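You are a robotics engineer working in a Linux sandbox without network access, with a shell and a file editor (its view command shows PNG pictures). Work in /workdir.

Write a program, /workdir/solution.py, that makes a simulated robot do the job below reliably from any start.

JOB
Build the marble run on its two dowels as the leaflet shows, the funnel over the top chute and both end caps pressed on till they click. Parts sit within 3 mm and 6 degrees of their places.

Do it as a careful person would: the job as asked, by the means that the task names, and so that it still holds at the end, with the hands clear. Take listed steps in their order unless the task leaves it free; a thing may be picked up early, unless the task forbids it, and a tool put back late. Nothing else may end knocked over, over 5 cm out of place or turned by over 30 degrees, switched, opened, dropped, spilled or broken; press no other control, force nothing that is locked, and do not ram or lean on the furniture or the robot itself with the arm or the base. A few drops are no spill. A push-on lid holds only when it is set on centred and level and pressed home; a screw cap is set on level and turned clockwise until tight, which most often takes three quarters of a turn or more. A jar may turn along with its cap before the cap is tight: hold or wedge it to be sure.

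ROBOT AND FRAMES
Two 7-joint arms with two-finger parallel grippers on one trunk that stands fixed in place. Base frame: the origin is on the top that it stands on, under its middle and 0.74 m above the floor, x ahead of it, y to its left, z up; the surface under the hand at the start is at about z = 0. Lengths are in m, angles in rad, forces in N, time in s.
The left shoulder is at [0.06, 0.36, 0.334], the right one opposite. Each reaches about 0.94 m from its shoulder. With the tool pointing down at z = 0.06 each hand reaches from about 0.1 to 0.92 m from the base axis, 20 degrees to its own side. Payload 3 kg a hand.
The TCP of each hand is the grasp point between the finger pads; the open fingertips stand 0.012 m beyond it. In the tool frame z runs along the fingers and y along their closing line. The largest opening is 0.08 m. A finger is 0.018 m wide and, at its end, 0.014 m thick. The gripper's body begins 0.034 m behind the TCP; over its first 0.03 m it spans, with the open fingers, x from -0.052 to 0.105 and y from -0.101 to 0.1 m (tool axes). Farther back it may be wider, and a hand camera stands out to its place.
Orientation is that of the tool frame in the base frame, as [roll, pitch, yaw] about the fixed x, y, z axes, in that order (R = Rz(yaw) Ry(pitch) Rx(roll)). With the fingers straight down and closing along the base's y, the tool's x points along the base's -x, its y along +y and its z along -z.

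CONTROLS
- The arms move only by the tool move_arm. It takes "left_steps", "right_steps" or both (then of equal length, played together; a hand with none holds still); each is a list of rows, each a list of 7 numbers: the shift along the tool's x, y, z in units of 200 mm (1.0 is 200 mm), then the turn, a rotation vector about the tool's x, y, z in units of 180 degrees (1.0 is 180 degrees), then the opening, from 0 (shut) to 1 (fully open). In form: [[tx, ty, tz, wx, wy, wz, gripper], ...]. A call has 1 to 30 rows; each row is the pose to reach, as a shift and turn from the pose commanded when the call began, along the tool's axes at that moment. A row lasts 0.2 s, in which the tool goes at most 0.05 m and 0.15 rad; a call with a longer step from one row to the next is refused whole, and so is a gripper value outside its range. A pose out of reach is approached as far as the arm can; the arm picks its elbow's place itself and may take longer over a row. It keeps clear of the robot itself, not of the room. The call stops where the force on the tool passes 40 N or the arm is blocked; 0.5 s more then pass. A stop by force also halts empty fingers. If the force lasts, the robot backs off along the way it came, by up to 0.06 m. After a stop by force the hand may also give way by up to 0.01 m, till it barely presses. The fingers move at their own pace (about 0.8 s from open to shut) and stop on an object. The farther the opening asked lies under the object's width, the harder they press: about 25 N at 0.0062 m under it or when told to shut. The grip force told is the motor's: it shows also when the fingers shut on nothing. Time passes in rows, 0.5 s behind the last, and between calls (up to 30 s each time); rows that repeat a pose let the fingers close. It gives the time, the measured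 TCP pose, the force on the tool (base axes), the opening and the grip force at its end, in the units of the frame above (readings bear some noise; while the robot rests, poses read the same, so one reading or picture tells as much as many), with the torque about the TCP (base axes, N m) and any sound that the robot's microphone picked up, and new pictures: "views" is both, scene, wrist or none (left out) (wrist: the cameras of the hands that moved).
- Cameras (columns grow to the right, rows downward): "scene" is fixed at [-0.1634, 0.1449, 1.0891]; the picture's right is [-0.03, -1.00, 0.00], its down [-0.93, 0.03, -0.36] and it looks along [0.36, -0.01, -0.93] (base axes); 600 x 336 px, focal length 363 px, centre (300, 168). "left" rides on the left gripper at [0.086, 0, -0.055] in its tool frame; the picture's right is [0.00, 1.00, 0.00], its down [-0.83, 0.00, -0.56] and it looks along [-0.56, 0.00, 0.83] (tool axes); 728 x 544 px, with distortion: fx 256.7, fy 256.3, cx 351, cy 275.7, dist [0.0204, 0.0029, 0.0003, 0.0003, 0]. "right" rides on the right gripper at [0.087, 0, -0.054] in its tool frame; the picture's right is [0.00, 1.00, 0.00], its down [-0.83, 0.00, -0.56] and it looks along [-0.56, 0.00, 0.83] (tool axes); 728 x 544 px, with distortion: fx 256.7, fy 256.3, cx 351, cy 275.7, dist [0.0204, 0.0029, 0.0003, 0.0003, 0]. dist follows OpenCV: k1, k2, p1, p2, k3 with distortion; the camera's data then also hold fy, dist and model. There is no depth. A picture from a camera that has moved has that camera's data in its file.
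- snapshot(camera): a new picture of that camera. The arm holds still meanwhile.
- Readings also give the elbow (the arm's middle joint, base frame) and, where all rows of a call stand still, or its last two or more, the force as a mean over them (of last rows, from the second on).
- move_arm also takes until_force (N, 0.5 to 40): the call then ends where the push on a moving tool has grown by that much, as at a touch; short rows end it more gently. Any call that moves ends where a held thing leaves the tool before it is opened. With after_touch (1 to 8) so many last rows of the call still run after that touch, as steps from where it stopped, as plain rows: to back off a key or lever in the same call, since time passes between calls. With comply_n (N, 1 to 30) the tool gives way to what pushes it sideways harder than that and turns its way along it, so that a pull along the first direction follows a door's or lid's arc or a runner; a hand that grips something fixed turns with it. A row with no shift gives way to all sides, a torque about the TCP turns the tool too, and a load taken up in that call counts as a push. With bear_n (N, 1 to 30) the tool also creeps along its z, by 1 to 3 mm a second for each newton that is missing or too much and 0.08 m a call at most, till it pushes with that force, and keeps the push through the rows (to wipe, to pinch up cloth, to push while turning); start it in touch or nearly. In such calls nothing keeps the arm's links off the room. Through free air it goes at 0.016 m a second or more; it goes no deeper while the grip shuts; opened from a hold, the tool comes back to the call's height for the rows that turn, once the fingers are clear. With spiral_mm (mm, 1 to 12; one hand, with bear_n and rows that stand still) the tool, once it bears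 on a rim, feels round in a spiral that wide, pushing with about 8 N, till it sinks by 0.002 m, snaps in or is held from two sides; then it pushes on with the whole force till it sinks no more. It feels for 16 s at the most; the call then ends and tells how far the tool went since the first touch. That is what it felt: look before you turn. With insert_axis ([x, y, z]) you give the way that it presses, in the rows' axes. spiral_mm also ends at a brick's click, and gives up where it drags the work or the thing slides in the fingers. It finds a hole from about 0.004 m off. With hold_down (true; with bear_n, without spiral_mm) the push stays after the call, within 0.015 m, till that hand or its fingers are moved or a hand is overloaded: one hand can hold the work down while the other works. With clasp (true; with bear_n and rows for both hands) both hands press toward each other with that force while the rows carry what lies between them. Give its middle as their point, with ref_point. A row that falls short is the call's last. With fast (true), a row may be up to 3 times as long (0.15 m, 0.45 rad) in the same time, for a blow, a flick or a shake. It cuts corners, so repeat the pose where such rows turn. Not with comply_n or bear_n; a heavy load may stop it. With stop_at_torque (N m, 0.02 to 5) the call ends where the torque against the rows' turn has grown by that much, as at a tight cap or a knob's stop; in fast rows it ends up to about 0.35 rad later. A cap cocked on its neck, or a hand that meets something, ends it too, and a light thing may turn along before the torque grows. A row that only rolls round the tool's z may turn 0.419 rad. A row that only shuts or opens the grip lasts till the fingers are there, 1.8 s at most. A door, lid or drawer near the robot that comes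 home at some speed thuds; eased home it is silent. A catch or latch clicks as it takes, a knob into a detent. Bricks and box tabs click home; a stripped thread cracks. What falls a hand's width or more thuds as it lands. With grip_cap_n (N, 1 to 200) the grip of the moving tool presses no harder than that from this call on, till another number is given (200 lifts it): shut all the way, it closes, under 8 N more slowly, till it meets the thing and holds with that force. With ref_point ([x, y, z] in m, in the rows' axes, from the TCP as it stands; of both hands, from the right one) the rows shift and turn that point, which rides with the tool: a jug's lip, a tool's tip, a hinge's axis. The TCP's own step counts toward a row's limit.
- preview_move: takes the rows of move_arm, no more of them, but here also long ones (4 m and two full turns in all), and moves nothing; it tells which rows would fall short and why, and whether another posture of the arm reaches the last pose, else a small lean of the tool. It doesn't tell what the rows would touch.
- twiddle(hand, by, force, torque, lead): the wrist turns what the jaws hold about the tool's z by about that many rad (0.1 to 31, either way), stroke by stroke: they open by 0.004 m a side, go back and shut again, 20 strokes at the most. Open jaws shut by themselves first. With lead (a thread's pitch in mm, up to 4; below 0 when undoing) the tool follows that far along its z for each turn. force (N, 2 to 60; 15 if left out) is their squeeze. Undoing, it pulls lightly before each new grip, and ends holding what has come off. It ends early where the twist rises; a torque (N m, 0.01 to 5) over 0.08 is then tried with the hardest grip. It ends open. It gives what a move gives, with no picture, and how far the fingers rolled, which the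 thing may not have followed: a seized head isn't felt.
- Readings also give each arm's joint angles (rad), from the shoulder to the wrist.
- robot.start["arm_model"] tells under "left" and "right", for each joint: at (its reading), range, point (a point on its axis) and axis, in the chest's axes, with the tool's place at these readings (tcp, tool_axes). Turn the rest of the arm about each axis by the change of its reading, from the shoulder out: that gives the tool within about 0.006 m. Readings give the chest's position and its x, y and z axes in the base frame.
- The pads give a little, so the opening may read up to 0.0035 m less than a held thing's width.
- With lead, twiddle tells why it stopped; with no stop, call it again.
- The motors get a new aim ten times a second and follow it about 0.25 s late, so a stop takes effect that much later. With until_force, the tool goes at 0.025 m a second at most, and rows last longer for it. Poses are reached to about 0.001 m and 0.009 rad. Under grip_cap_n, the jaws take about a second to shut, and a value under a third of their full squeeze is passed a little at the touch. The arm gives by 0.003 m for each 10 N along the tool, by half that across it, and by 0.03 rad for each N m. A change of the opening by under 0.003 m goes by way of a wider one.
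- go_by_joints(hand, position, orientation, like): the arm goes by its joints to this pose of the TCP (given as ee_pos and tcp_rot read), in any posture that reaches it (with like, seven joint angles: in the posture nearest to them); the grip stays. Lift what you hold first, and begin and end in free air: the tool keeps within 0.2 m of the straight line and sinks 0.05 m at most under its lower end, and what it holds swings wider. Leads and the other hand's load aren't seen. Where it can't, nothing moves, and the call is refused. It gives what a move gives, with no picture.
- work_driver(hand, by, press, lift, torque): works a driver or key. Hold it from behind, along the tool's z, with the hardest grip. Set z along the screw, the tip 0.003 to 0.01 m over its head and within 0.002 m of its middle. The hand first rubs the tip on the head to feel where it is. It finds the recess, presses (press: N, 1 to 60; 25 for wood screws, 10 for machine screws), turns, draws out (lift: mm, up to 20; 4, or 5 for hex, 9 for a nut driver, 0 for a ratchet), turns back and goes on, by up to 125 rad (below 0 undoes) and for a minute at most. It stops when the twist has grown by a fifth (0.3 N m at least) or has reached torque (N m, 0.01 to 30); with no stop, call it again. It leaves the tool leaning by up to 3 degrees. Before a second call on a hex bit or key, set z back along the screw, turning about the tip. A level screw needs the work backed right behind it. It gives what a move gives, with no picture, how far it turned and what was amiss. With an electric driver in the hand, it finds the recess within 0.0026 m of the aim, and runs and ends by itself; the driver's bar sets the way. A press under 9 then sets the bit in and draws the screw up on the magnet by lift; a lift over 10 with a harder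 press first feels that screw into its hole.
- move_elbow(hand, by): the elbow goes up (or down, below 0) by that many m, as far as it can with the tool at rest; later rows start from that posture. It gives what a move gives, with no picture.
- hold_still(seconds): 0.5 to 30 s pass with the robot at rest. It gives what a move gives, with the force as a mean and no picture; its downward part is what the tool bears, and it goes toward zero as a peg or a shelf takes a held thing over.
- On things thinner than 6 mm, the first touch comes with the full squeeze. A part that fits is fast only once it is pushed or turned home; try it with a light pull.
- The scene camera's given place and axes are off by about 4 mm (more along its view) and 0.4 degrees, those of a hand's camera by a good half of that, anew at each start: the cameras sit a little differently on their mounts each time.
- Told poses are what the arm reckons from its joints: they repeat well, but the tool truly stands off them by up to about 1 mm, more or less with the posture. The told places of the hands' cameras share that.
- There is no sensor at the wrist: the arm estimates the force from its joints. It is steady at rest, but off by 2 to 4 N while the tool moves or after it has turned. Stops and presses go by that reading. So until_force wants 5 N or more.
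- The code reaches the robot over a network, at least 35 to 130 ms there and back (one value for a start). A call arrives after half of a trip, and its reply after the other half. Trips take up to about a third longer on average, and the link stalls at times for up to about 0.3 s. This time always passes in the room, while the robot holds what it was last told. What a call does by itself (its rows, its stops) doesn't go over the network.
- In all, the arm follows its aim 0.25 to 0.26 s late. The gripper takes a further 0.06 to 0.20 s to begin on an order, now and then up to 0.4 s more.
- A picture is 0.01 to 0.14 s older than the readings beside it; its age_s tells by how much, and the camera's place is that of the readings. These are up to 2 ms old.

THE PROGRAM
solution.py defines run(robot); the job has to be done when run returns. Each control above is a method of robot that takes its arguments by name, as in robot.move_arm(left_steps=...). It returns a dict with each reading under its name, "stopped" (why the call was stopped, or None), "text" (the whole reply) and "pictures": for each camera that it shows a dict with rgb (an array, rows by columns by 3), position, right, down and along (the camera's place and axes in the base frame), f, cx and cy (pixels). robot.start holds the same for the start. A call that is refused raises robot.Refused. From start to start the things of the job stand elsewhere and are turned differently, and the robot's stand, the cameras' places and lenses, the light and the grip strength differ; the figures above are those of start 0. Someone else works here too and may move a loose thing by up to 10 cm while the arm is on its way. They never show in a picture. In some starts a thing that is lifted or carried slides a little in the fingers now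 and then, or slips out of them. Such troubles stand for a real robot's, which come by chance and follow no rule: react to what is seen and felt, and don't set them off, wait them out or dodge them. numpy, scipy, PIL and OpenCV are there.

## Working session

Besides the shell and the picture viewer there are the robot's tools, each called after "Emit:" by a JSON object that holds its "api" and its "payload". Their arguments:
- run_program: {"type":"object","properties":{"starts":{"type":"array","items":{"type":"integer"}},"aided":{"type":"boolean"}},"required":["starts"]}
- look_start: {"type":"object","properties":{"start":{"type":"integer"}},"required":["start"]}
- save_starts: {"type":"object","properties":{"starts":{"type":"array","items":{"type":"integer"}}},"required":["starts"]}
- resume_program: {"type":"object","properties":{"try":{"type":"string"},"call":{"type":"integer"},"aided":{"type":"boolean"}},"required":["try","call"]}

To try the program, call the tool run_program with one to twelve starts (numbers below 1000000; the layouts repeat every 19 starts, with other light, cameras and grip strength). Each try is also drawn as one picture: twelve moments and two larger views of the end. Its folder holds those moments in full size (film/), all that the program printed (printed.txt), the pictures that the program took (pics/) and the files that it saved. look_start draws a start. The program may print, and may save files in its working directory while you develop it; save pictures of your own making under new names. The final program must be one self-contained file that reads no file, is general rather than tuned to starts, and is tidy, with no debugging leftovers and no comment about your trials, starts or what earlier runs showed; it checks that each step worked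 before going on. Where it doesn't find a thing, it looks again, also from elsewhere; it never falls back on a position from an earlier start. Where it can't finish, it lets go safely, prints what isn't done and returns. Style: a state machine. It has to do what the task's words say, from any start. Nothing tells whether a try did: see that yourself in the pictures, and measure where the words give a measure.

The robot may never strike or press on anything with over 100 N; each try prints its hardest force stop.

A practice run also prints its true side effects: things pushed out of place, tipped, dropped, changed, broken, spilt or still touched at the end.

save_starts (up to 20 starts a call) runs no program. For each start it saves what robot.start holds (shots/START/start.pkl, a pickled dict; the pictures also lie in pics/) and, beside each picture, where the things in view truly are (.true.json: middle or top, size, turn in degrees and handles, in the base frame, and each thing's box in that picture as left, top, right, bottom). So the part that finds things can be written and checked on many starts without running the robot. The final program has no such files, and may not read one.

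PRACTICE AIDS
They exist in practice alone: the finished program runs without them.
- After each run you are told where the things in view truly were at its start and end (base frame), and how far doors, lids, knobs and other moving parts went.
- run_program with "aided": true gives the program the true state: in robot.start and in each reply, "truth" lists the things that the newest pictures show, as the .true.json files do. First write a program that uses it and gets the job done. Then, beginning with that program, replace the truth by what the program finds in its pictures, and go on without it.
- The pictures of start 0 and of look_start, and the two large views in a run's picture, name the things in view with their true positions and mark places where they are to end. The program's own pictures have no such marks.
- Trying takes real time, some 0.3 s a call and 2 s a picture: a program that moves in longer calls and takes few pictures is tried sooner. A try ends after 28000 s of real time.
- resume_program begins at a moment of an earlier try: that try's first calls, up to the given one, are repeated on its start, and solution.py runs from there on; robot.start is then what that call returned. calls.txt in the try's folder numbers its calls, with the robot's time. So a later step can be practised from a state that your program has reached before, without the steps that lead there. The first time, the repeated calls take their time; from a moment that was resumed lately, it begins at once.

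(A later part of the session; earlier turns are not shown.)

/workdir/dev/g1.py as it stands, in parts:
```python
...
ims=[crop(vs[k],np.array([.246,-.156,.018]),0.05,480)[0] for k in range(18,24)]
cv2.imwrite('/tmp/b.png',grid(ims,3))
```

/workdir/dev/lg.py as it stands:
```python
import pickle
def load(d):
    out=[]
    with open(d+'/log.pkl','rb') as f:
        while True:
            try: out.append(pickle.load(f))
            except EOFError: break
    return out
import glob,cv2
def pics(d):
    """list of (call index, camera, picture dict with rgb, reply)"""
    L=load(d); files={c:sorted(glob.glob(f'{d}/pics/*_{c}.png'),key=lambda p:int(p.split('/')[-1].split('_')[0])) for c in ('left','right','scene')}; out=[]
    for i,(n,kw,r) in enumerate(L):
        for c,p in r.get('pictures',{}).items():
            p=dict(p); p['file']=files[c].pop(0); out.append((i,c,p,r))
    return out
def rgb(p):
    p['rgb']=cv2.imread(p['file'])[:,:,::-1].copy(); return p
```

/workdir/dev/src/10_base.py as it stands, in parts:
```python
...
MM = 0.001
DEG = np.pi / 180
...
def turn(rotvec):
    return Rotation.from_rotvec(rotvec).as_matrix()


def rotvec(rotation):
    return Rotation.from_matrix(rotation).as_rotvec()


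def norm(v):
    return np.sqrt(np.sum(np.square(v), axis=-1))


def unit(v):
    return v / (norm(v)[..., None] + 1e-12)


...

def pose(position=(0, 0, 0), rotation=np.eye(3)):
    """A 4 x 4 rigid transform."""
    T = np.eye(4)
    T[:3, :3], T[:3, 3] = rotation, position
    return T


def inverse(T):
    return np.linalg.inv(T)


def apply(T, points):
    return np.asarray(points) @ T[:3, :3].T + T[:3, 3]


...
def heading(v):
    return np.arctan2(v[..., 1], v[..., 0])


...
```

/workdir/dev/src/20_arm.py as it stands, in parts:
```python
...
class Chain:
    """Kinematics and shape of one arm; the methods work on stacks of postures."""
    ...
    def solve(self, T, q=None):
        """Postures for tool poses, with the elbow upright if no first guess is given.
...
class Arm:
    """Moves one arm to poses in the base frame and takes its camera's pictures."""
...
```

View /tmp/a.png

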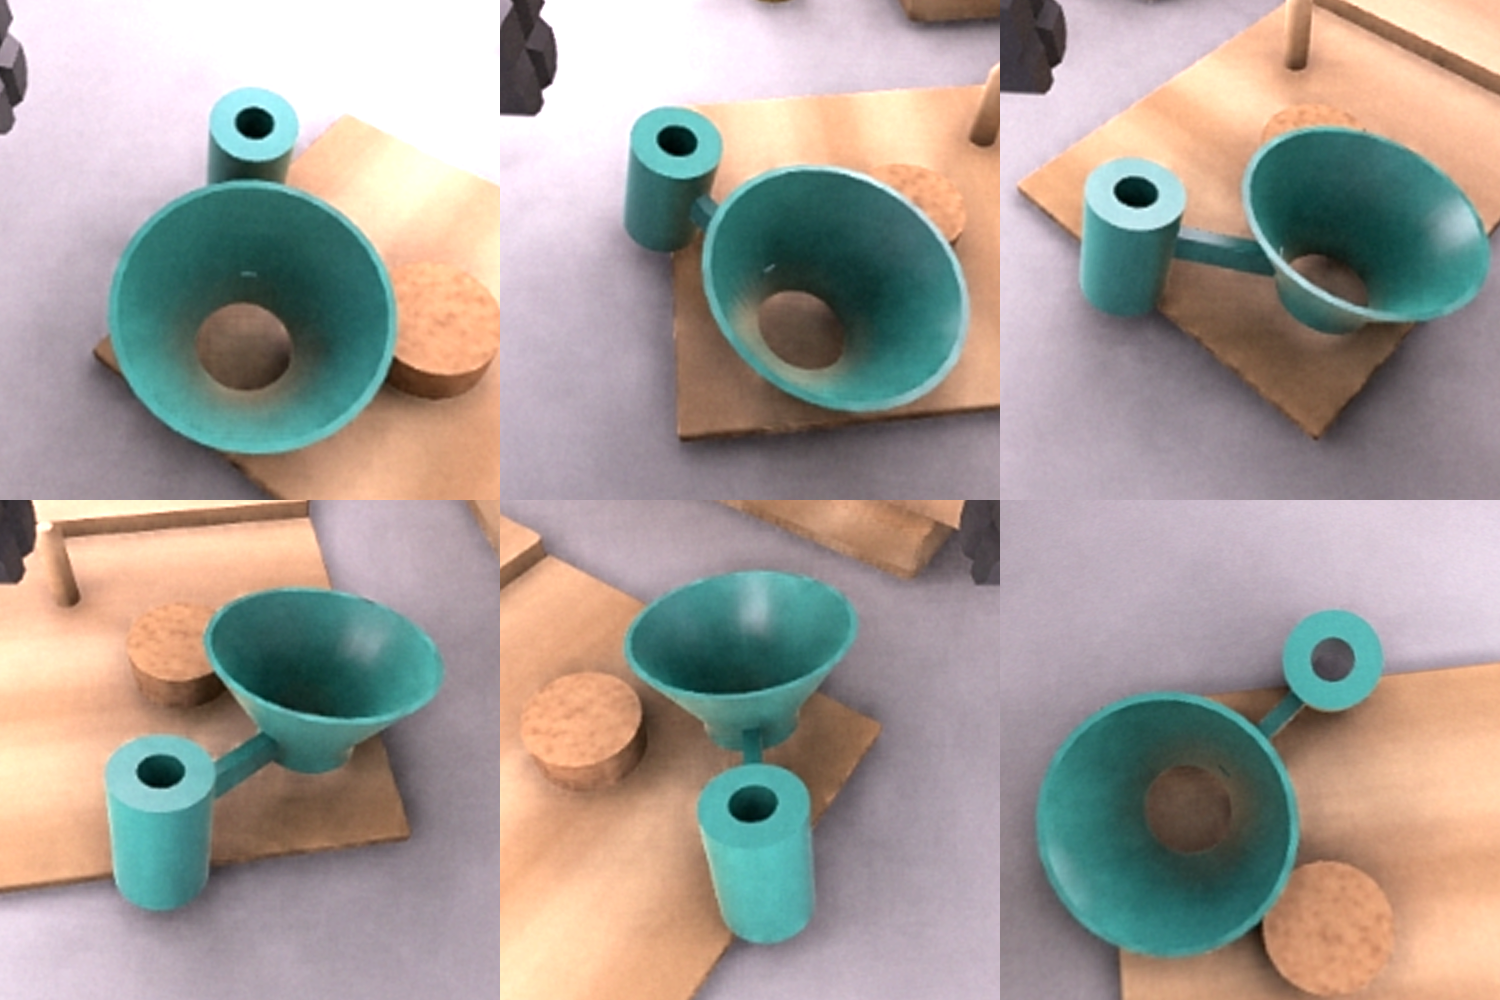

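```bash
cd /workdir/dev; cat > src/30_shapes.py <<'E'


# ------------------------------------------------------------------ the kit's shapes

def segment(a, b, step):
    """Points along a straight edge, each followed by its direction."""
    a, b = np.asarray(a, float), np.asarray(b, float)
    count = int(norm(b - a) / step) + 1
    return np.hstack([a + (np.arange(count)[:, None] + 0.5) / count * (b - a), np.tile(unit(b - a), (count, 1))])


def circle(x, z, radius, step):
    angle = np.linspace(0, 2 * np.pi, max(12, int(2 * np.pi * radius / step)), endpoint=False)
    out = np.c_[np.cos(angle), np.sin(angle), 0 * angle]
    return np.hstack([[x, 0, z] + radius * out, np.cross(Z, out)])


class Solid:
    """An outline in the xz plane (mm), drawn out over a span of y or else spun round the upright at x."""
    CELL = 0.25 * MM

    def __init__(self, outline, span=None, x=0):
        self.corners, self.x = np.array(outline) * MM, x * MM
        self.span = span and np.array(span) * MM
        self.origin = self.corners.min(0) - 3 * self.CELL
        cells = np.round((self.corners - self.origin) / self.CELL).astype(np.int32)
        filled = cv2.fillPoly(np.zeros(cells.max(0)[::-1] + 3, np.uint8), [cells], 1)
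        self.mask = cv2.erode(filled, None).T > 0

    def contains(self, points):
        x, y, z = np.moveaxis(points, -1, 0)
        flat = (np.hypot(x - self.x, y) if self.span is None else x, z)
        inside = self.mask[tuple(np.clip((f - o) / self.CELL + 0.5, 0, n - 1).astype(int)
                                 for f, o, n in zip(flat, self.origin, self.mask.shape))]
        return inside if self.span is None else inside & (y > self.span[0] + 1e-4) & (y < self.span[1] - 1e-4)

    def sides(self):
        return zip(self.corners, np.roll(self.corners, -1, 0))

    def creases(self, step):
        if self.span is None:
            return [circle(self.x, z, r, step) for r, z in self.corners if r > 0]
        near, far = self.span
        return [segment(*ends, step) for (u, v), (s, t) in self.sides()
                for ends in (([u, near, v], [s, near, t]), ([u, far, v], [s, far, t]), ([u, near, v], [u, far, v]))]

    def silhouette(self, eye, step):
        """Where the round faces turn away from an eye."""
        lines, out = [], eye - self.x * X
        for (r, z), (s, t) in self.sides() if self.span is None else ():
            cosine = (r + (s - r) / (t - z) * (eye[2] - z)) / norm(out[:2]) if z != t and r > 0 else 1
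            if abs(cosine) < 0.95:
                for angle in heading(out) + np.arccos(cosine) * np.array([1, -1]):
                    side = np.array([np.cos(angle), np.sin(angle), 0])
                    lines.append(segment([self.x, 0, z] + r * side, [self.x, 0, t] + s * side, step))
        return lines


class Shape:
    """A rigid part of the kit, made of solids and of marks: the rims of its holes."""

    def __init__(self, name, colour, solids, marks=(), step=2 * MM):
        self.name, self.colour, self.solids, self.step = name, colour, solids, step
        self.creases = np.vstack([edge for solid in solids for edge in solid.creases(step)] + list(marks))
        self.low, self.high = self.creases[:, :3].min(0), self.creases[:, :3].max(0)
        self.middle = (self.low + self.high) / 2
        self.round = len(solids) == 1
        spray = np.random.default_rng(0).uniform(self.low, self.high, (6000, 3))
        self.body = spray[self.contains(spray)][:300]

    def contains(self, points):
        return np.any([solid.contains(points) for solid in self.solids], 0)

    def hides(self, points, eye):
        """Which points the shape hides from an eye, both given in its own frame."""
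        rays = points[:, None] + np.arange(1, 60)[:, None] * MM * unit(eye - points)[:, None]
        return self.contains(rays.astype(np.float32)).any(1)

    def edges(self, eye):
        edges = np.vstack([self.creases] + [line for s in self.solids for line in s.silhouette(eye, 2 * MM)])
        return edges[~self.hides(edges[:, :3], eye)]


def rectangle(u0, u1, z0, z1):
    return [(u0, z0), (u1, z0), (u1, z1), (u0, z1)]


def tube(length):
    return Solid(rectangle(4.3, 9.5, 0, length))


def dowel(x, tip):
    return Solid([(0, 18), (4, 18), (4, tip - 4), (2, tip), (0, tip)], x=x)


def slot_rim(z):
    corners = np.array([(214.5, -4.5, z), (225.5, -4.5, z), (225.5, 4.5, z), (214.5, 4.5, z)]) * MM
    return [segment(a, b, MM) for a, b in zip(corners, np.roll(corners, 1, 0))]


# Each part's origin lies at the foot of the hole that goes over a dowel; x points to its other end.
SPAN = 220 * MM
BASE = Shape("base", "wood", [Solid(rectangle(-30, 250, 0, 18), (-55, 55)), dowel(0, 246), dowel(220, 192)],
             [circle(192 * MM, 18 * MM, 15.5 * MM, 2 * MM)], 5 * MM)
WALL = [(13, -2), (207, -27), (207, -8), (180, -5.3), (13, 20)]
CHUTE = Shape("chute", "wood", [Solid(rectangle(-13, 13, 0, 14), (-14, 14)),
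                                Solid(rectangle(207, 233, -24, -10), (-14, 14)),
                                Solid(WALL, (-13.5, -10.5)), Solid(WALL, (10.5, 13.5))],
              [circle(0, 14 * MM, 4.5 * MM, MM), *slot_rim(-10)], 4 * MM)
FUNNEL = Shape("funnel", "teal", [tube(30), Solid(rectangle(9, 35, 10, 16), (-2, 2)),
                                  Solid([(10, 8), (11.5, 8), (11.5, 16), (26, 38), (24.5, 38), (10, 16)], x=46)])
CUP = Shape("cup", "blue", [Solid([(0, 0), (15, 0), (15, 18), (13, 18), (13, 2), (0, 2)])])
CAP = Shape("end cap", "red", [Solid(rectangle(0, 14, 0, 13))], [circle(0, 0, 4 * MM, MM)])
SHORT = Shape("short spacer", "yellow", [tube(24)])
MEDIUM = Shape("medium spacer", "white", [tube(48)])
LONG = Shape("long spacer", "green", [tube(72)])


@dataclass(eq=False)
class Part:
    shape: Shape
    pose: np.ndarray
    score: float = 0.0          # how well the pictures bear it out, 0 to 1

    @property
    def middle(self):
        return apply(self.pose, self.shape.middle)
E
cat > src/40_views.py <<'E'


# ------------------------------------------------------------------ pictures

def sample(image, pixels):
    """Image values at a 2-D array of pixel positions; 0 outside the image."""
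    return cv2.remap(image, pixels.astype(np.float32), None, cv2.INTER_LINEAR).astype(np.float32)


class View:
    """One picture of a hand camera, with the place it was taken from."""
    FINGER = np.array([(x * w, y, z) for x in (-1, 1) for w, y, z in
                       ((10, -1, 13), (10, 16, 13), (12, -1, -40), (12, 30, -40))]) * MM

    def __init__(self, picture, arm):
        self.arm, self.tool = arm, arm.pose
        axes = np.transpose([picture["right"], picture["down"], picture["along"]])
        self.told = pose(picture["position"], turn(rotvec(axes)))
        self.focal = np.array([picture["f"], picture.get("fy", picture["f"])])
        self.centre = np.array([picture["cx"], picture["cy"]])
        self.lens = np.array(picture.get("dist", np.zeros(5)))
        self.rgb = np.ascontiguousarray(picture["rgb"], np.uint8)
        self.clear = np.zeros(self.rgb.shape[:2], np.uint8)     # where the hand isn't in the way
        self.width = arm.width
        self.mask_hand()

    def mask_hand(self):
        palm = self.project(apply(self.tool, np.array([22, 0, -32]) * MM))
        self.clear[4:int(palm[1]), 4:-4] = 1
        for side in (1, -1):
            corners = self.project(apply(self.tool, (self.FINGER + self.width / 2 * Y) * [1, side, 1]))
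            cv2.fillConvexPoly(self.clear, cv2.convexHull(corners.astype(np.int32)), 0)

    @property
    def camera(self):
        return self.told @ self.arm.mount

    def bend(self, x, y):
        k1, k2, p1, p2, k3 = self.lens.tolist()
        r2 = np.minimum(x * x + y * y, 9)
        gain = 1 + r2 * (k1 + r2 * (k2 + r2 * k3)) + 2 * (p1 * y + p2 * x)
        return np.stack([x * gain + p2 * r2, y * gain + p1 * r2], -1)

    def project(self, points):
        x, y, z = np.moveaxis(apply(inverse(self.camera).astype(points.dtype), points), -1, 0)
        z = np.maximum(z, 1e-3)
        pixels = self.bend(x / z, y / z) * self.focal.astype(points.dtype) + self.centre.astype(points.dtype)
        return np.clip(pixels, -3000, 3000)

    def rays(self, pixels):
        """Directions in the camera's frame."""
        flat = bent = (pixels - self.centre) / self.focal
        for _ in range(8):
            flat = flat + bent - self.bend(*flat.T)
        return unit(np.c_[flat, np.ones(len(flat))])

    def sees(self, points):
        return sample(self.clear, self.project(points)[None])[0] > 0 if len(points) else np.zeros(0, bool)

    def edges(self, part, others=()):
        """The edges of a part that should show in this picture, in the part's frame."""
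        eye = self.camera[:3, 3]
        edges = part.shape.edges(apply(inverse(part.pose), eye))
        edges = edges[self.sees(apply(part.pose, edges[:, :3]))]
        for other in others:
            back = inverse(other.pose)
            edges = edges[~other.shape.hides(apply(back @ part.pose, edges[:, :3]), apply(back, eye))]
        return edges

    def trace(self, T, edges):
        """Pixels of edges at a pose, and the directions across them."""
        pixels = self.project(apply(T, edges[:, :3]))
        along = unit(self.project(apply(T, edges[:, :3] + 1e-4 * edges[:, 3:])) - pixels)
        return pixels, along[:, ::-1] * [1, -1]

    def find_edges(self, pixels, across, reach):
        """How far off the nearest clear edge lies from each pixel, and how clear it is (0 to 1)."""
        offsets = np.arange(-2 * reach - 2, 2 * reach + 2.1, 0.5)
        lines = pixels[:, None] + offsets[:, None] * across[:, None]
        along = across[:, None, ::-1] * [1, -1]
        strips = [np.sqrt(sample(self.rgb, lines + s * along) + 4) for s in (-1, 0, 1)]
        slope = norm(ndimage.gaussian_filter1d(sum(strips) * (2 / 3), 1.2, axis=1, order=1))
        askew = norm(ndimage.gaussian_filter1d((strips[2] - strips[0]) / 2, 1.2, axis=1))
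        clarity = (slope ** 2 / (slope ** 2 + 9 * askew ** 2 + 0.3 ** 2))[:, 1:-1]
        peak = (slope[:, 1:-1] > slope[:, :-2]) & (slope[:, 1:-1] >= slope[:, 2:])
        merit = peak * clarity * slope[:, 1:-1] ** 0.3 * np.exp(-0.5 * (offsets[1:-1] / reach) ** 2)
        rows, best = np.arange(len(pixels)), merit.argmax(1)
        a, b, c = (slope[rows, best + k] for k in range(3))
        fine = np.clip(0.25 * (c - a) / np.maximum(2 * b - a - c, 1e-6), -0.25, 0.25)
        return offsets[best + 1] + fine, (peak * clarity)[rows, best]


def nudged(T, twist):
    """A pose shifted and turned along its own axes."""
    return T @ pose(twist[:3], turn(twist[3:]))


def leeway(shift, swing):
    """How far a pose may be off along (mm) and about (degrees) its own axes."""
    return np.r_[np.broadcast_to(shift, 3) * MM, np.broadcast_to(swing, 3) * DEG] + 1e-6


def edge_equations(view, T, edges, reach):
    """For each edge: its motion in the picture per twist of the part, its offset and its clarity."""
    pixels, across = view.trace(T, edges)
    points = edges[:, :3]
    rate = np.transpose([np.sum((view.project(apply(T, points + 1e-4 * axis)) - pixels) * across, 1) / 1e-4
                         for axis in (X, Y, Z)])
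    return np.c_[rate, np.cross(points, rate), np.transpose(view.find_edges(pixels, across, reach))]


def robust_step(rates, offsets, clarity, reach, spread, gone):
    """The step that best meets edge equations, given the prior spread and the way gone so far."""
    step = np.zeros(len(spread))
    for scale in np.geomspace(reach, max(0.3 * reach, 0.6), 5):
        weighted = rates.T * clarity / (1 + ((offsets - rates @ step) / scale) ** 2) ** 2
        step = np.linalg.solve(weighted @ rates + np.diag(spread ** -2), weighted @ offsets - gone / spread ** 2)
    return step


def fit(part, views, spread, others=(), reaches=(4, 2.5, 1.5, 1.5)):
    """The part, moved so that its edges lie on those in the pictures."""
    gone, score = np.zeros(6), 0.0
    for count, reach in enumerate(reaches):
        T = nudged(part.pose, gone)
        if count % 2 == 0:
            seen = [(view, view.edges(Part(part.shape, T), others)) for view in views]
        rows = [edge_equations(view, T, edges, reach) for view, edges in seen if len(edges) > 8]
        if not rows:
            return Part(part.shape, part.pose)
        rows = np.vstack(rows)
        rates, offsets, clarity = rows[:, :6], rows[:, 6], rows[:, 7]
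        step = robust_step(rates, offsets, clarity, reach, spread, gone)
        gone += step
        score = np.mean(clarity * np.exp(-0.5 * (offsets - rates @ step) ** 2))
    return Part(part.shape, nudged(part.pose, gone), score)
E
cat > dv.py <<'E'
# dev helpers on top of the real code
import glob,pickle,time,os
_here=os.path.dirname(os.path.abspath(__file__))
for _f in sorted(glob.glob(_here+'/src/*.py')): exec(compile(open(_f).read(),_f,'exec'))
import lg
np.set_printoptions(precision=2,suppress=True,linewidth=200)
class FakeArm:
    pose=Arm.pose; width=Arm.width; joints=Arm.joints
    def __init__(s,side,start=None):
        s.side=side; s.mount=np.eye(4); s.reply=start
        if start: s.chain=Chain(start,side); s.aim=s.pose
def mkview(p,r,arm):
    arm.reply=r; return View(p,arm)
def load_views(d,first=1):
    P=lg.pics(d); st=P[0][3]; arms={s:FakeArm(s,st) for s in ('left','right')}; vs=[]; L=lg.load(d)
    for i,c,p,r in P:
        if i>=first and c!='scene':
            j=i
            while c+'_ee_pos' not in L[j][2]: j-=1
            v=mkview(lg.rgb(p),L[j][2],arms[c]); v.call=i; vs.append(v)
    return vs,arms,st
def show(v,parts,P=None,half=None,out=400,others=(),gain=1.3,draw=True):
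    if P is None: P=parts[0].middle
    if half is None: half=norm(parts[0].shape.high-parts[0].shape.low)*0.6
    e=v.camera[:3,3]; z=P-e; dist=norm(z); z=z/dist; x=unit(np.cross(z,Z)); y=np.cross(z,x)
    g=(np.arange(out)+0.5)/out*2-1
    uv=v.project(P+half*(g[None,:,None]*x+g[:,None,None]*y)).astype(np.float32)
    im=np.clip(cv2.remap(v.rgb[:,:,::-1].copy(),uv,None,cv2.INTER_CUBIC)*gain,0,255).astype(np.uint8)
    for p in parts if draw else ():
        q=apply(p.pose,v.edges(p,others)[:,:3])-e; s=dist/(q@z)
        for u,w in np.c_[(q@x*s/half+1)/2*out-.5,(q@y*s/half+1)/2*out-.5]:
            if abs(u)<1e4 and abs(w)<1e4: cv2.circle(im,(int(round(u*16)),int(round(w*16))),16,(255,0,255) if p.shape.colour in('green','teal') else (0,255,0),-1,cv2.LINE_AA,4)
    return im
def grid(ims,n,name='/tmp/a.png'):
    ims=list(ims)
    while len(ims)%n: ims.append(ims[0]*0)
    cv2.imwrite(name,np.vstack([np.hstack(ims[k:k+n]) for k in range(0,len(ims),n)]))
def label(im,t):
    cv2.putText(im,t,(3,14),0,0.45,(0,0,0),3); cv2.putText(im,t,(3,14),0,0.45,(0,255,255),1); return im
def desc(p):
    e=Rotation.from_matrix(p.pose[:3,:3]).as_euler('xyz')/DEG
    return f"{p.shape.name:13s} {np.round(p.pose[:3,3]/MM,1)} {np.round(e,1)} {p.score:.2f}"
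def views005():
    out=pickle.load(open(_here+'/../runs/005_start0/views.pkl','rb')); x=np.load(_here+'/fix005.npy'); a=FakeArm('right'); a.mount=nudged(np.eye(4),x[:6])
    vs=[mkview(r['pictures']['right'],r,a) for n,r in out]
    for v,e in zip(vs,x[6:].reshape(-1,6)): v.told=pose(v.told[:3,3]+e[:3],turn(e[3:])@v.told[:3,:3])
    return vs
E
cat > t1.py <<'E'
from dv import *
vs=views005()
def P(x,y,z,yaw=0,pitch=0): return pose(np.array([x,y,z])*MM,turn(yaw*DEG*Z)@turn(pitch*DEG*Y))
def ring(part,views,x,z,r):
    """free radius, x and z of one circle"""
    p=np.array([x,z,r])*MM
    for reach in (2,1.5,1,1):
        rows=[]
        for v in views:
            e0=circle(x*MM,z*MM,r*MM,1*MM); ok=~part.shape.hides(e0[:,:3],apply(inverse(part.pose),v.camera[:3,3]))&v.sees(apply(part.pose,e0[:,:3]))
            o=np.cross(e0[:,3:],Z)[ok]; e=np.c_[[p[0],0,p[1]]+p[2]*o,e0[ok,3:]]
            if len(e)<3: continue
            q=edge_equations(v,part.pose,e,reach); rows.append(np.c_[q[:,0],q[:,2],np.sum(q[:,:3]*o,1),q[:,6:]])
        if not rows: return
        q=np.vstack(rows); p=p+robust_step(q[:,:3],q[:,3],q[:,4],reach,np.ones(3)*3*MM,np.zeros(3))
    print('  ring',(x,z,r),'->',p/MM,len(q),q[:,4].mean().round(2))
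if __name__=='__main__':
    T=P(229.5,-133.5,34.4,-53,14)@P(0,0,-30)
    t=time.time(); f=fit(Part(FUNNEL,T),vs[18:24],leeway(5,5),reaches=(8,6,4,2.5,1.5,1.5)); print(desc(f),time.time()-t)
    for s in (FUNNEL.solids[0],FUNNEL.solids[2]):
        for r,z in s.corners/MM: ring(f,vs[18:24],round(s.x/MM,1),float(z),float(r))
    grid([show(v,[f],out=500,half=0.05) for v in vs[18:24]],3)
E
python t1.py
```

```text
funnel        [ 223.2 -130.     5.5] [ -5.4  13.1 -52.6] 0.57 0.15108704566955566
  ring (0.0, 0.0, 4.3) -> [ 0.07 -0.42  4.36] 15 0.28
  ring (0.0, 0.0, 9.5) -> [-0.02  0.4  10.24] 127 0.66
  ring (0.0, 30.0, 9.5) -> [-0.03 29.89 10.02] 354 0.83
  ring (0.0, 30.0, 4.3) -> [-0.08 30.    4.25] 162 0.96
  ring (46.0, 8.0, 10.0) -> [45.98 10.79 10.7 ] 126 0.72
  ring (46.0, 8.0, 11.5) -> [45.99 11.35 12.18] 95 0.69
  ring (46.0, 16.0, 11.5) -> [46.13 15.17 10.28] 81 0.35
  ring (46.0, 38.0, 26.0) -> [45.94 37.88 26.03] 978 0.85
  ring (46.0, 38.0, 24.5) -> [46.01 38.13 24.42] 918 0.84
  ring (46.0, 16.0, 10.0) -> [46.15 15.23 10.03] 267 0.55
```

View /tmp/a.png

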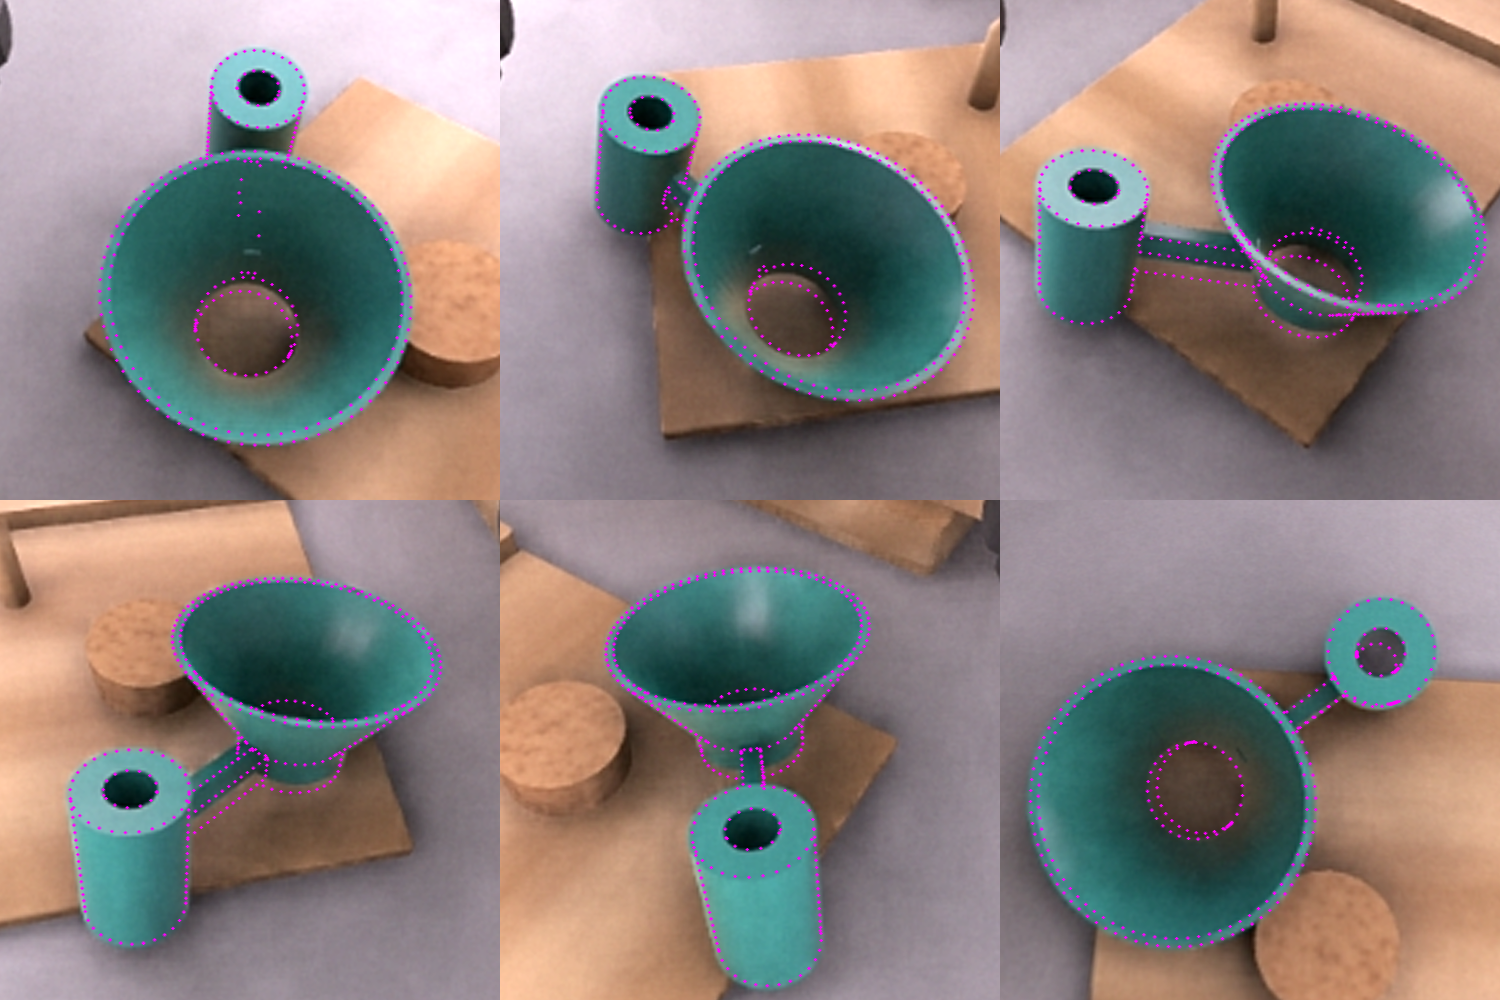

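```bash
cd /workdir/dev; python - <<'E'
import re
s=open('src/30_shapes.py').read()
s=s.replace("rectangle(4.3, 9.5, 0, length)","rectangle(4.3, 10, 0, length)").replace("rectangle(9, 35, 10, 16)","rectangle(9, 34, 13, 19)")
s=s.replace("[(10, 8), (11.5, 8), (11.5, 16), (26, 38), (24.5, 38), (10, 16)]","[(10.5, 11), (12, 11), (12, 18), (26, 38), (24.5, 38), (10.5, 18)]")
s=s.replace("CELL = 0.25 * MM","CELL = 0.15 * MM")
open('src/30_shapes.py','w').write(s)
E
cat > t2.py <<'E'
from t1 import *
ims=[]
for c,yaw,tilt in (((369,334,34),-173,0),((375,287,34),-173,0),((412,471,13),-12,-7)):
    T=P(*c,yaw,tilt)@P(-110,0,2)
    f=fit(Part(CHUTE,T),vs[8:12],leeway(2,1)); print(desc(Part(CHUTE,T)),'\n',desc(f))
    if c[0]==375: g=f
for v in vs[8:12]:
    for x in (10,110,205): ims.append(show(v,[g],P=apply(g.pose,[x*MM,0,-x*0.1*MM]),half=0.05 if x==110 else 0.035,gain=1.6))
grid(np.array(ims).reshape(4,3,400,400,3).swapaxes(0,1).reshape(12,400,400,3),4)
f=fit(Part(CUP,P(94,-13,0)),vs[16:18],leeway(2,0)); print(desc(f))
for r,z in CUP.solids[0].corners[1:-1]/MM: ring(f,vs[16:18],0,float(z),float(r))
ims=[show(v,[f]) for v in vs[16:18]]
b=fit(Part(BASE,P(365,205,0,-90)),vs[:8]+vs[12:13],leeway(2,(0,0,1))); print(desc(b))
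ring(b,vs[:8]+vs[12:13],192,18,15.5)
for x,z in ((0,246),(220,192)): ring(b,vs[:8],x,z,2); ring(b,vs[:8],x,z-4,4)
ims+=[show(vs[12],[b],P=apply(b.pose,[.192,0,.018]),half=.04),show(vs[12],[b])]+[show(vs[k],[b],P=apply(b.pose,[.22,0,.188] if k<4 else [0,0,.242]),half=.012) for k in (0,1,4,5)]
grid(ims,4,'/tmp/b.png')
E
python t2.py
```

```text
chute         [478.2 347.4  36. ] [   0.    0. -173.] 0.00 
 chute         [478.3 347.6  35.9] [  -0.7    0.2 -173.3] 0.59
chute         [484.2 300.4  36. ] [   0.    0. -173.] 0.00 
 chute         [483.9 299.2  35.8] [   1.3    0.2 -173.5] 0.56
chute         [305.  493.8   1.6] [  0.  -7. -12.] 0.00 
 chute         [305.3 493.9   1.4] [  0.7  -7.3 -12.2] 0.62
cup           [ 94.6 -13.7  -0.3] [0. 0. 0.] 0.65
  ring (0, 0.0, 15.0) -> [ 0.3   0.95 14.68] 92 0.85
  ring (0, 18.0, 15.0) -> [ 0.16 17.99 14.95] 188 0.85
  ring (0, 18.0, 13.0) -> [ 0.17 18.09 13.21] 162 0.95
  ring (0, 2.0, 13.0) -> [-0.35  1.4  13.39] 57 0.38
base          [364.9 205.1  -0.3] [  0.   0. -90.] 0.70
  ring (192, 18, 15.5) -> [191.99  17.54  15.72] 651 0.79
  ring (0, 246, 2) -> [  0.21 246.29   1.97] 48 0.5
  ring (0, 242, 4) -> [  0.02 242.91   4.13] 76 0.45
  ring (220, 192, 2) -> [220.3  191.81   1.98] 51 0.49
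  ring (220, 188, 4) -> [220.26 188.42   4.16] 91 0.38
```

View /tmp/a.png

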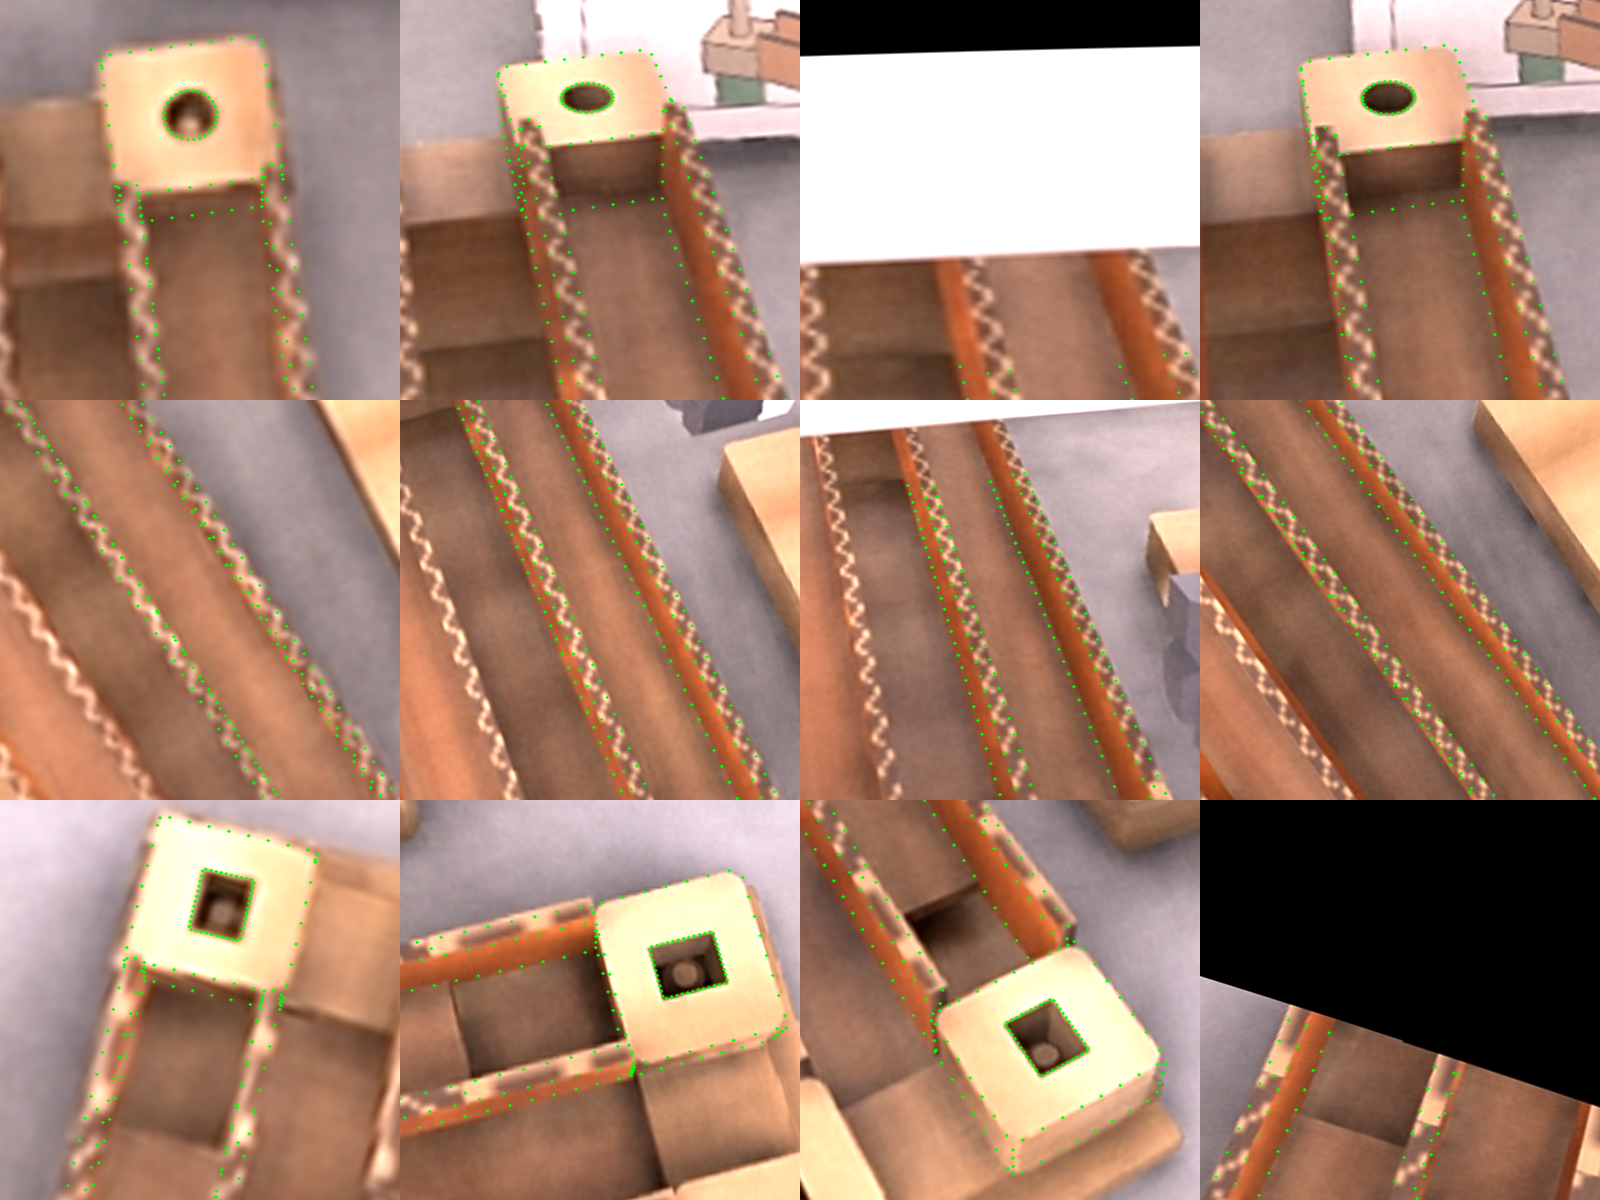

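View /tmp/b.png

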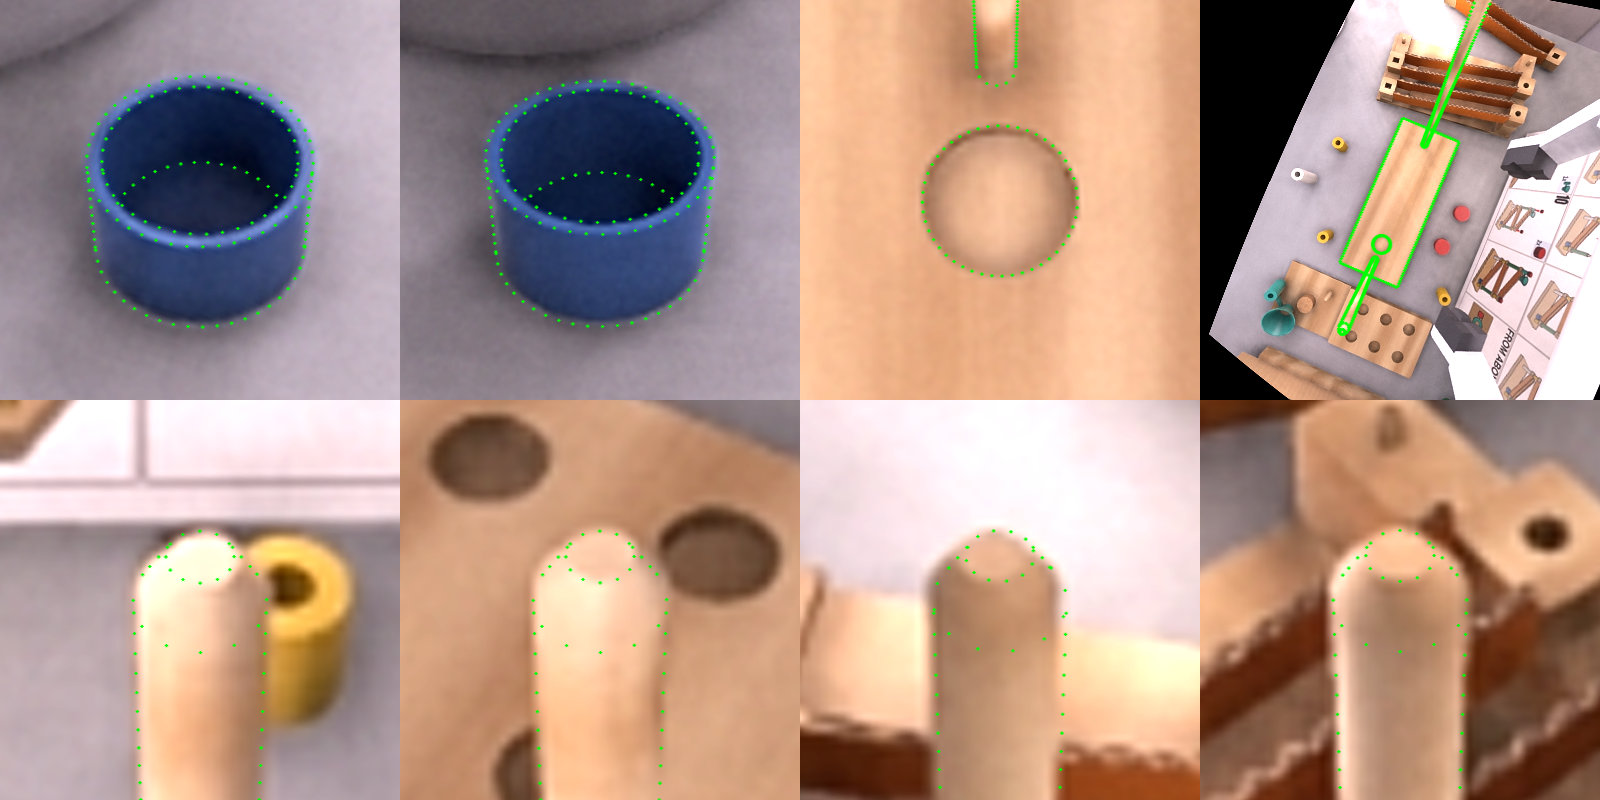

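```bash
cd /workdir/dev; cat > t3.py <<'E'
from t1 import *
B=Shape('blocks','wood',CHUTE.solids[:2],[circle(0, 14 * MM, 4.5 * MM, MM), *slot_rim(-10)])
ch=[]
for c,yaw,tilt in (((369,334,34),-173,0),((375,287,34),-173,0),((412,471,13),-12,-7)):
    f=fit(Part(B,P(*c,yaw,tilt)@P(-110,0,2)),vs[8:12],leeway(2,(0,1,1))); print(desc(f)); ch.append(Part(CHUTE,f.pose))
# side elevations: plane y=const seen from the most oblique views
ims=[]
for c in ch:
  for y in (-14,14):
    best=[]
    for k,v in enumerate(vs[:16]):
        e=apply(inverse(c.pose),v.camera[:3,3])-[.11,0,0]
        if e[1]*y>0 and v.sees(apply(c.pose,[[0.02,0,0],[.1,0,0],[.2,0,-.01]])).sum()>=2: best.append((abs(e[1])/norm(e)**2,k))
    if not best: continue
    q,k=max(best); v=vs[k]
    if q<1.5: continue
    for yy in (y,-y*11/14):
        g=np.stack(np.broadcast_arrays(np.arange(-15,235,1/6)[None],yy,np.arange(25,-32,-1/6)[:,None]),-1)*MM
        im=np.clip(sample(v.rgb,v.project(apply(c.pose,g)))[:,:,::-1]*1.7,0,255).astype(np.uint8).copy()
        for z in range(-30,25,10):
            for x in range(0,240,10): cv2.circle(im,((x+15)*6,(25-z)*6),1,(0,255,0) if z and x%50 else (255,255,0),-1)
        ims.append(label(im,f'{k} y={yy} q={q:.1f}'))
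print(len(ims)); grid(ims[-4:],1)
E
python t3.py
```

```text
blocks        [478.3 347.4  35.9] [  -0.     0.2 -173.3] 0.64
blocks        [483.9 299.7  35.7] [  -0.     0.2 -173.3] 0.62
blocks        [305.2 493.7   1.4] [  0.   -7.2 -12.1] 0.62
6
```

View /tmp/a.png

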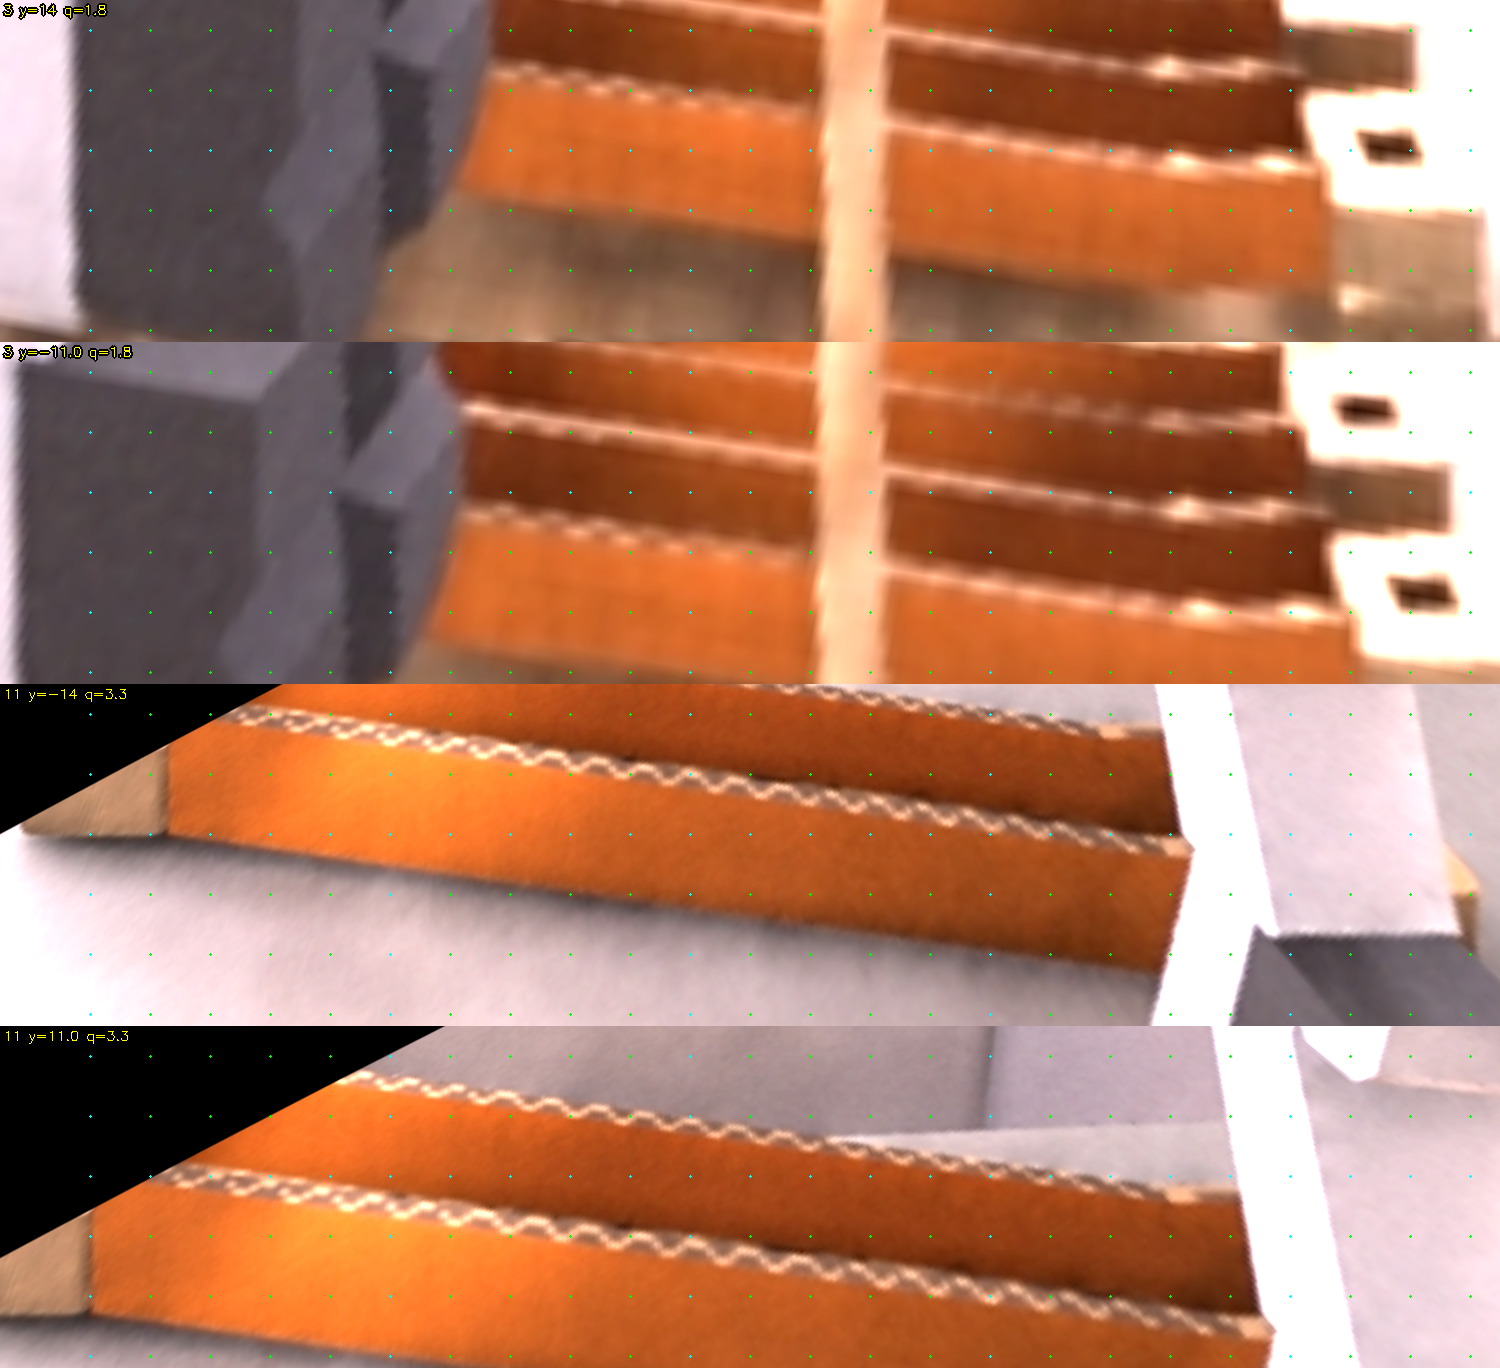

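```bash
cd /workdir/dev; python - <<'E'
s=open('src/30_shapes.py').read()
s=s.replace("WALL = [(13, -2), (207, -27), (207, -8), (180, -5.3), (13, 20)]","WALL = [(13, 0), (180, -23.6), (207, -23.6), (207, -3.6), (180, -3.6), (13, 20)]")
s=s.replace("Solid(WALL, (-13.5, -10.5)), Solid(WALL, (10.5, 13.5))],","Solid(WALL, (-14, -11)), Solid(WALL, (11, 14)),\n                                Solid([(13, 0), (180, -23.6), (180, -21.6), (13, 2)], (-11, 11))],")
s=s.replace("(4, tip - 4)","(4, tip - 3)").replace("(13, 18), (13, 2), (0, 2)","(13.3, 18), (13.3, 1.6), (0, 1.6)").replace("[(0, 0), (15, 0), (15, 18)","[(0, 0), (14.6, 0), (15, 18)").replace("15.5 * MM","15.75 * MM")
open('src/30_shapes.py','w').write(s)
E
cat > t4.py <<'E'
from t3 import *
def line(y,z0,z1):
    p=np.array([y,z0,z1])*MM
    for reach in (2.5,1.5,1,1):
        rows=[]
        for c in ch:
          for v in vs[:16]:
            for s in (1,-1):
                e0=segment([.013,s*y*MM,z0*MM],[.18,s*y*MM,z1*MM],.002); ok=~CHUTE.hides(e0[:,:3],apply(inverse(c.pose),v.camera[:3,3]))&v.sees(apply(c.pose,e0[:,:3]))
                e=segment([.013,s*p[0],p[1]],[.18,s*p[0],p[2]],.002); n=min(len(e),len(ok)); e=e[:n][ok[:n]]
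                if len(e)<3: continue
                q=edge_equations(v,c.pose,e,reach); t=(e[:,0]-.013)/.167; rows.append(np.c_[s*q[:,1],q[:,2]*(1-t),q[:,2]*t,q[:,6:]])
        q=np.vstack(rows); p=p+robust_step(q[:,:3],q[:,3],q[:,4],reach,np.ones(3)*3*MM,np.zeros(3))
    print((y,z0,z1),p/MM,len(q),q[:,4].mean().round(2))
line(14,20,-3.6); line(11,20,-3.6); line(14,0,-23.6); line(11,2,-21.6); line(10.9,3,-20.6)
for c in ch: print(desc(fit(c,vs[8:12],leeway(2,2))))
E
python t4.py
```

```text
blocks        [478.3 347.4  35.9] [  -0.     0.2 -173.3] 0.64
blocks        [483.9 299.7  35.7] [  -0.     0.2 -173.3] 0.62
blocks        [305.2 493.7   1.4] [  0.   -7.2 -12.1] 0.62
6
(14, 20, -3.6) [13.87 20.06 -4.23] 5039 0.57
(11, 20, -3.6) [10.25 20.06 -3.6 ] 5041 0.57
(14, 0, -23.6) [ 13.83   0.14 -23.52] 2473 0.73
(11, 2, -21.6) [ 10.36   3.47 -20.24] 2411 0.75
(10.9, 3, -20.6) [ 10.36   3.47 -20.23] 2445 0.74
chute         [478.4 347.2  35.8] [   0.2    0.3 -173.4] 0.56
chute         [483.9 299.8  35.7] [  -0.4    0.3 -173.2] 0.58
chute         [305.3 493.8   1.5] [  0.4  -7.2 -12.2] 0.64
```

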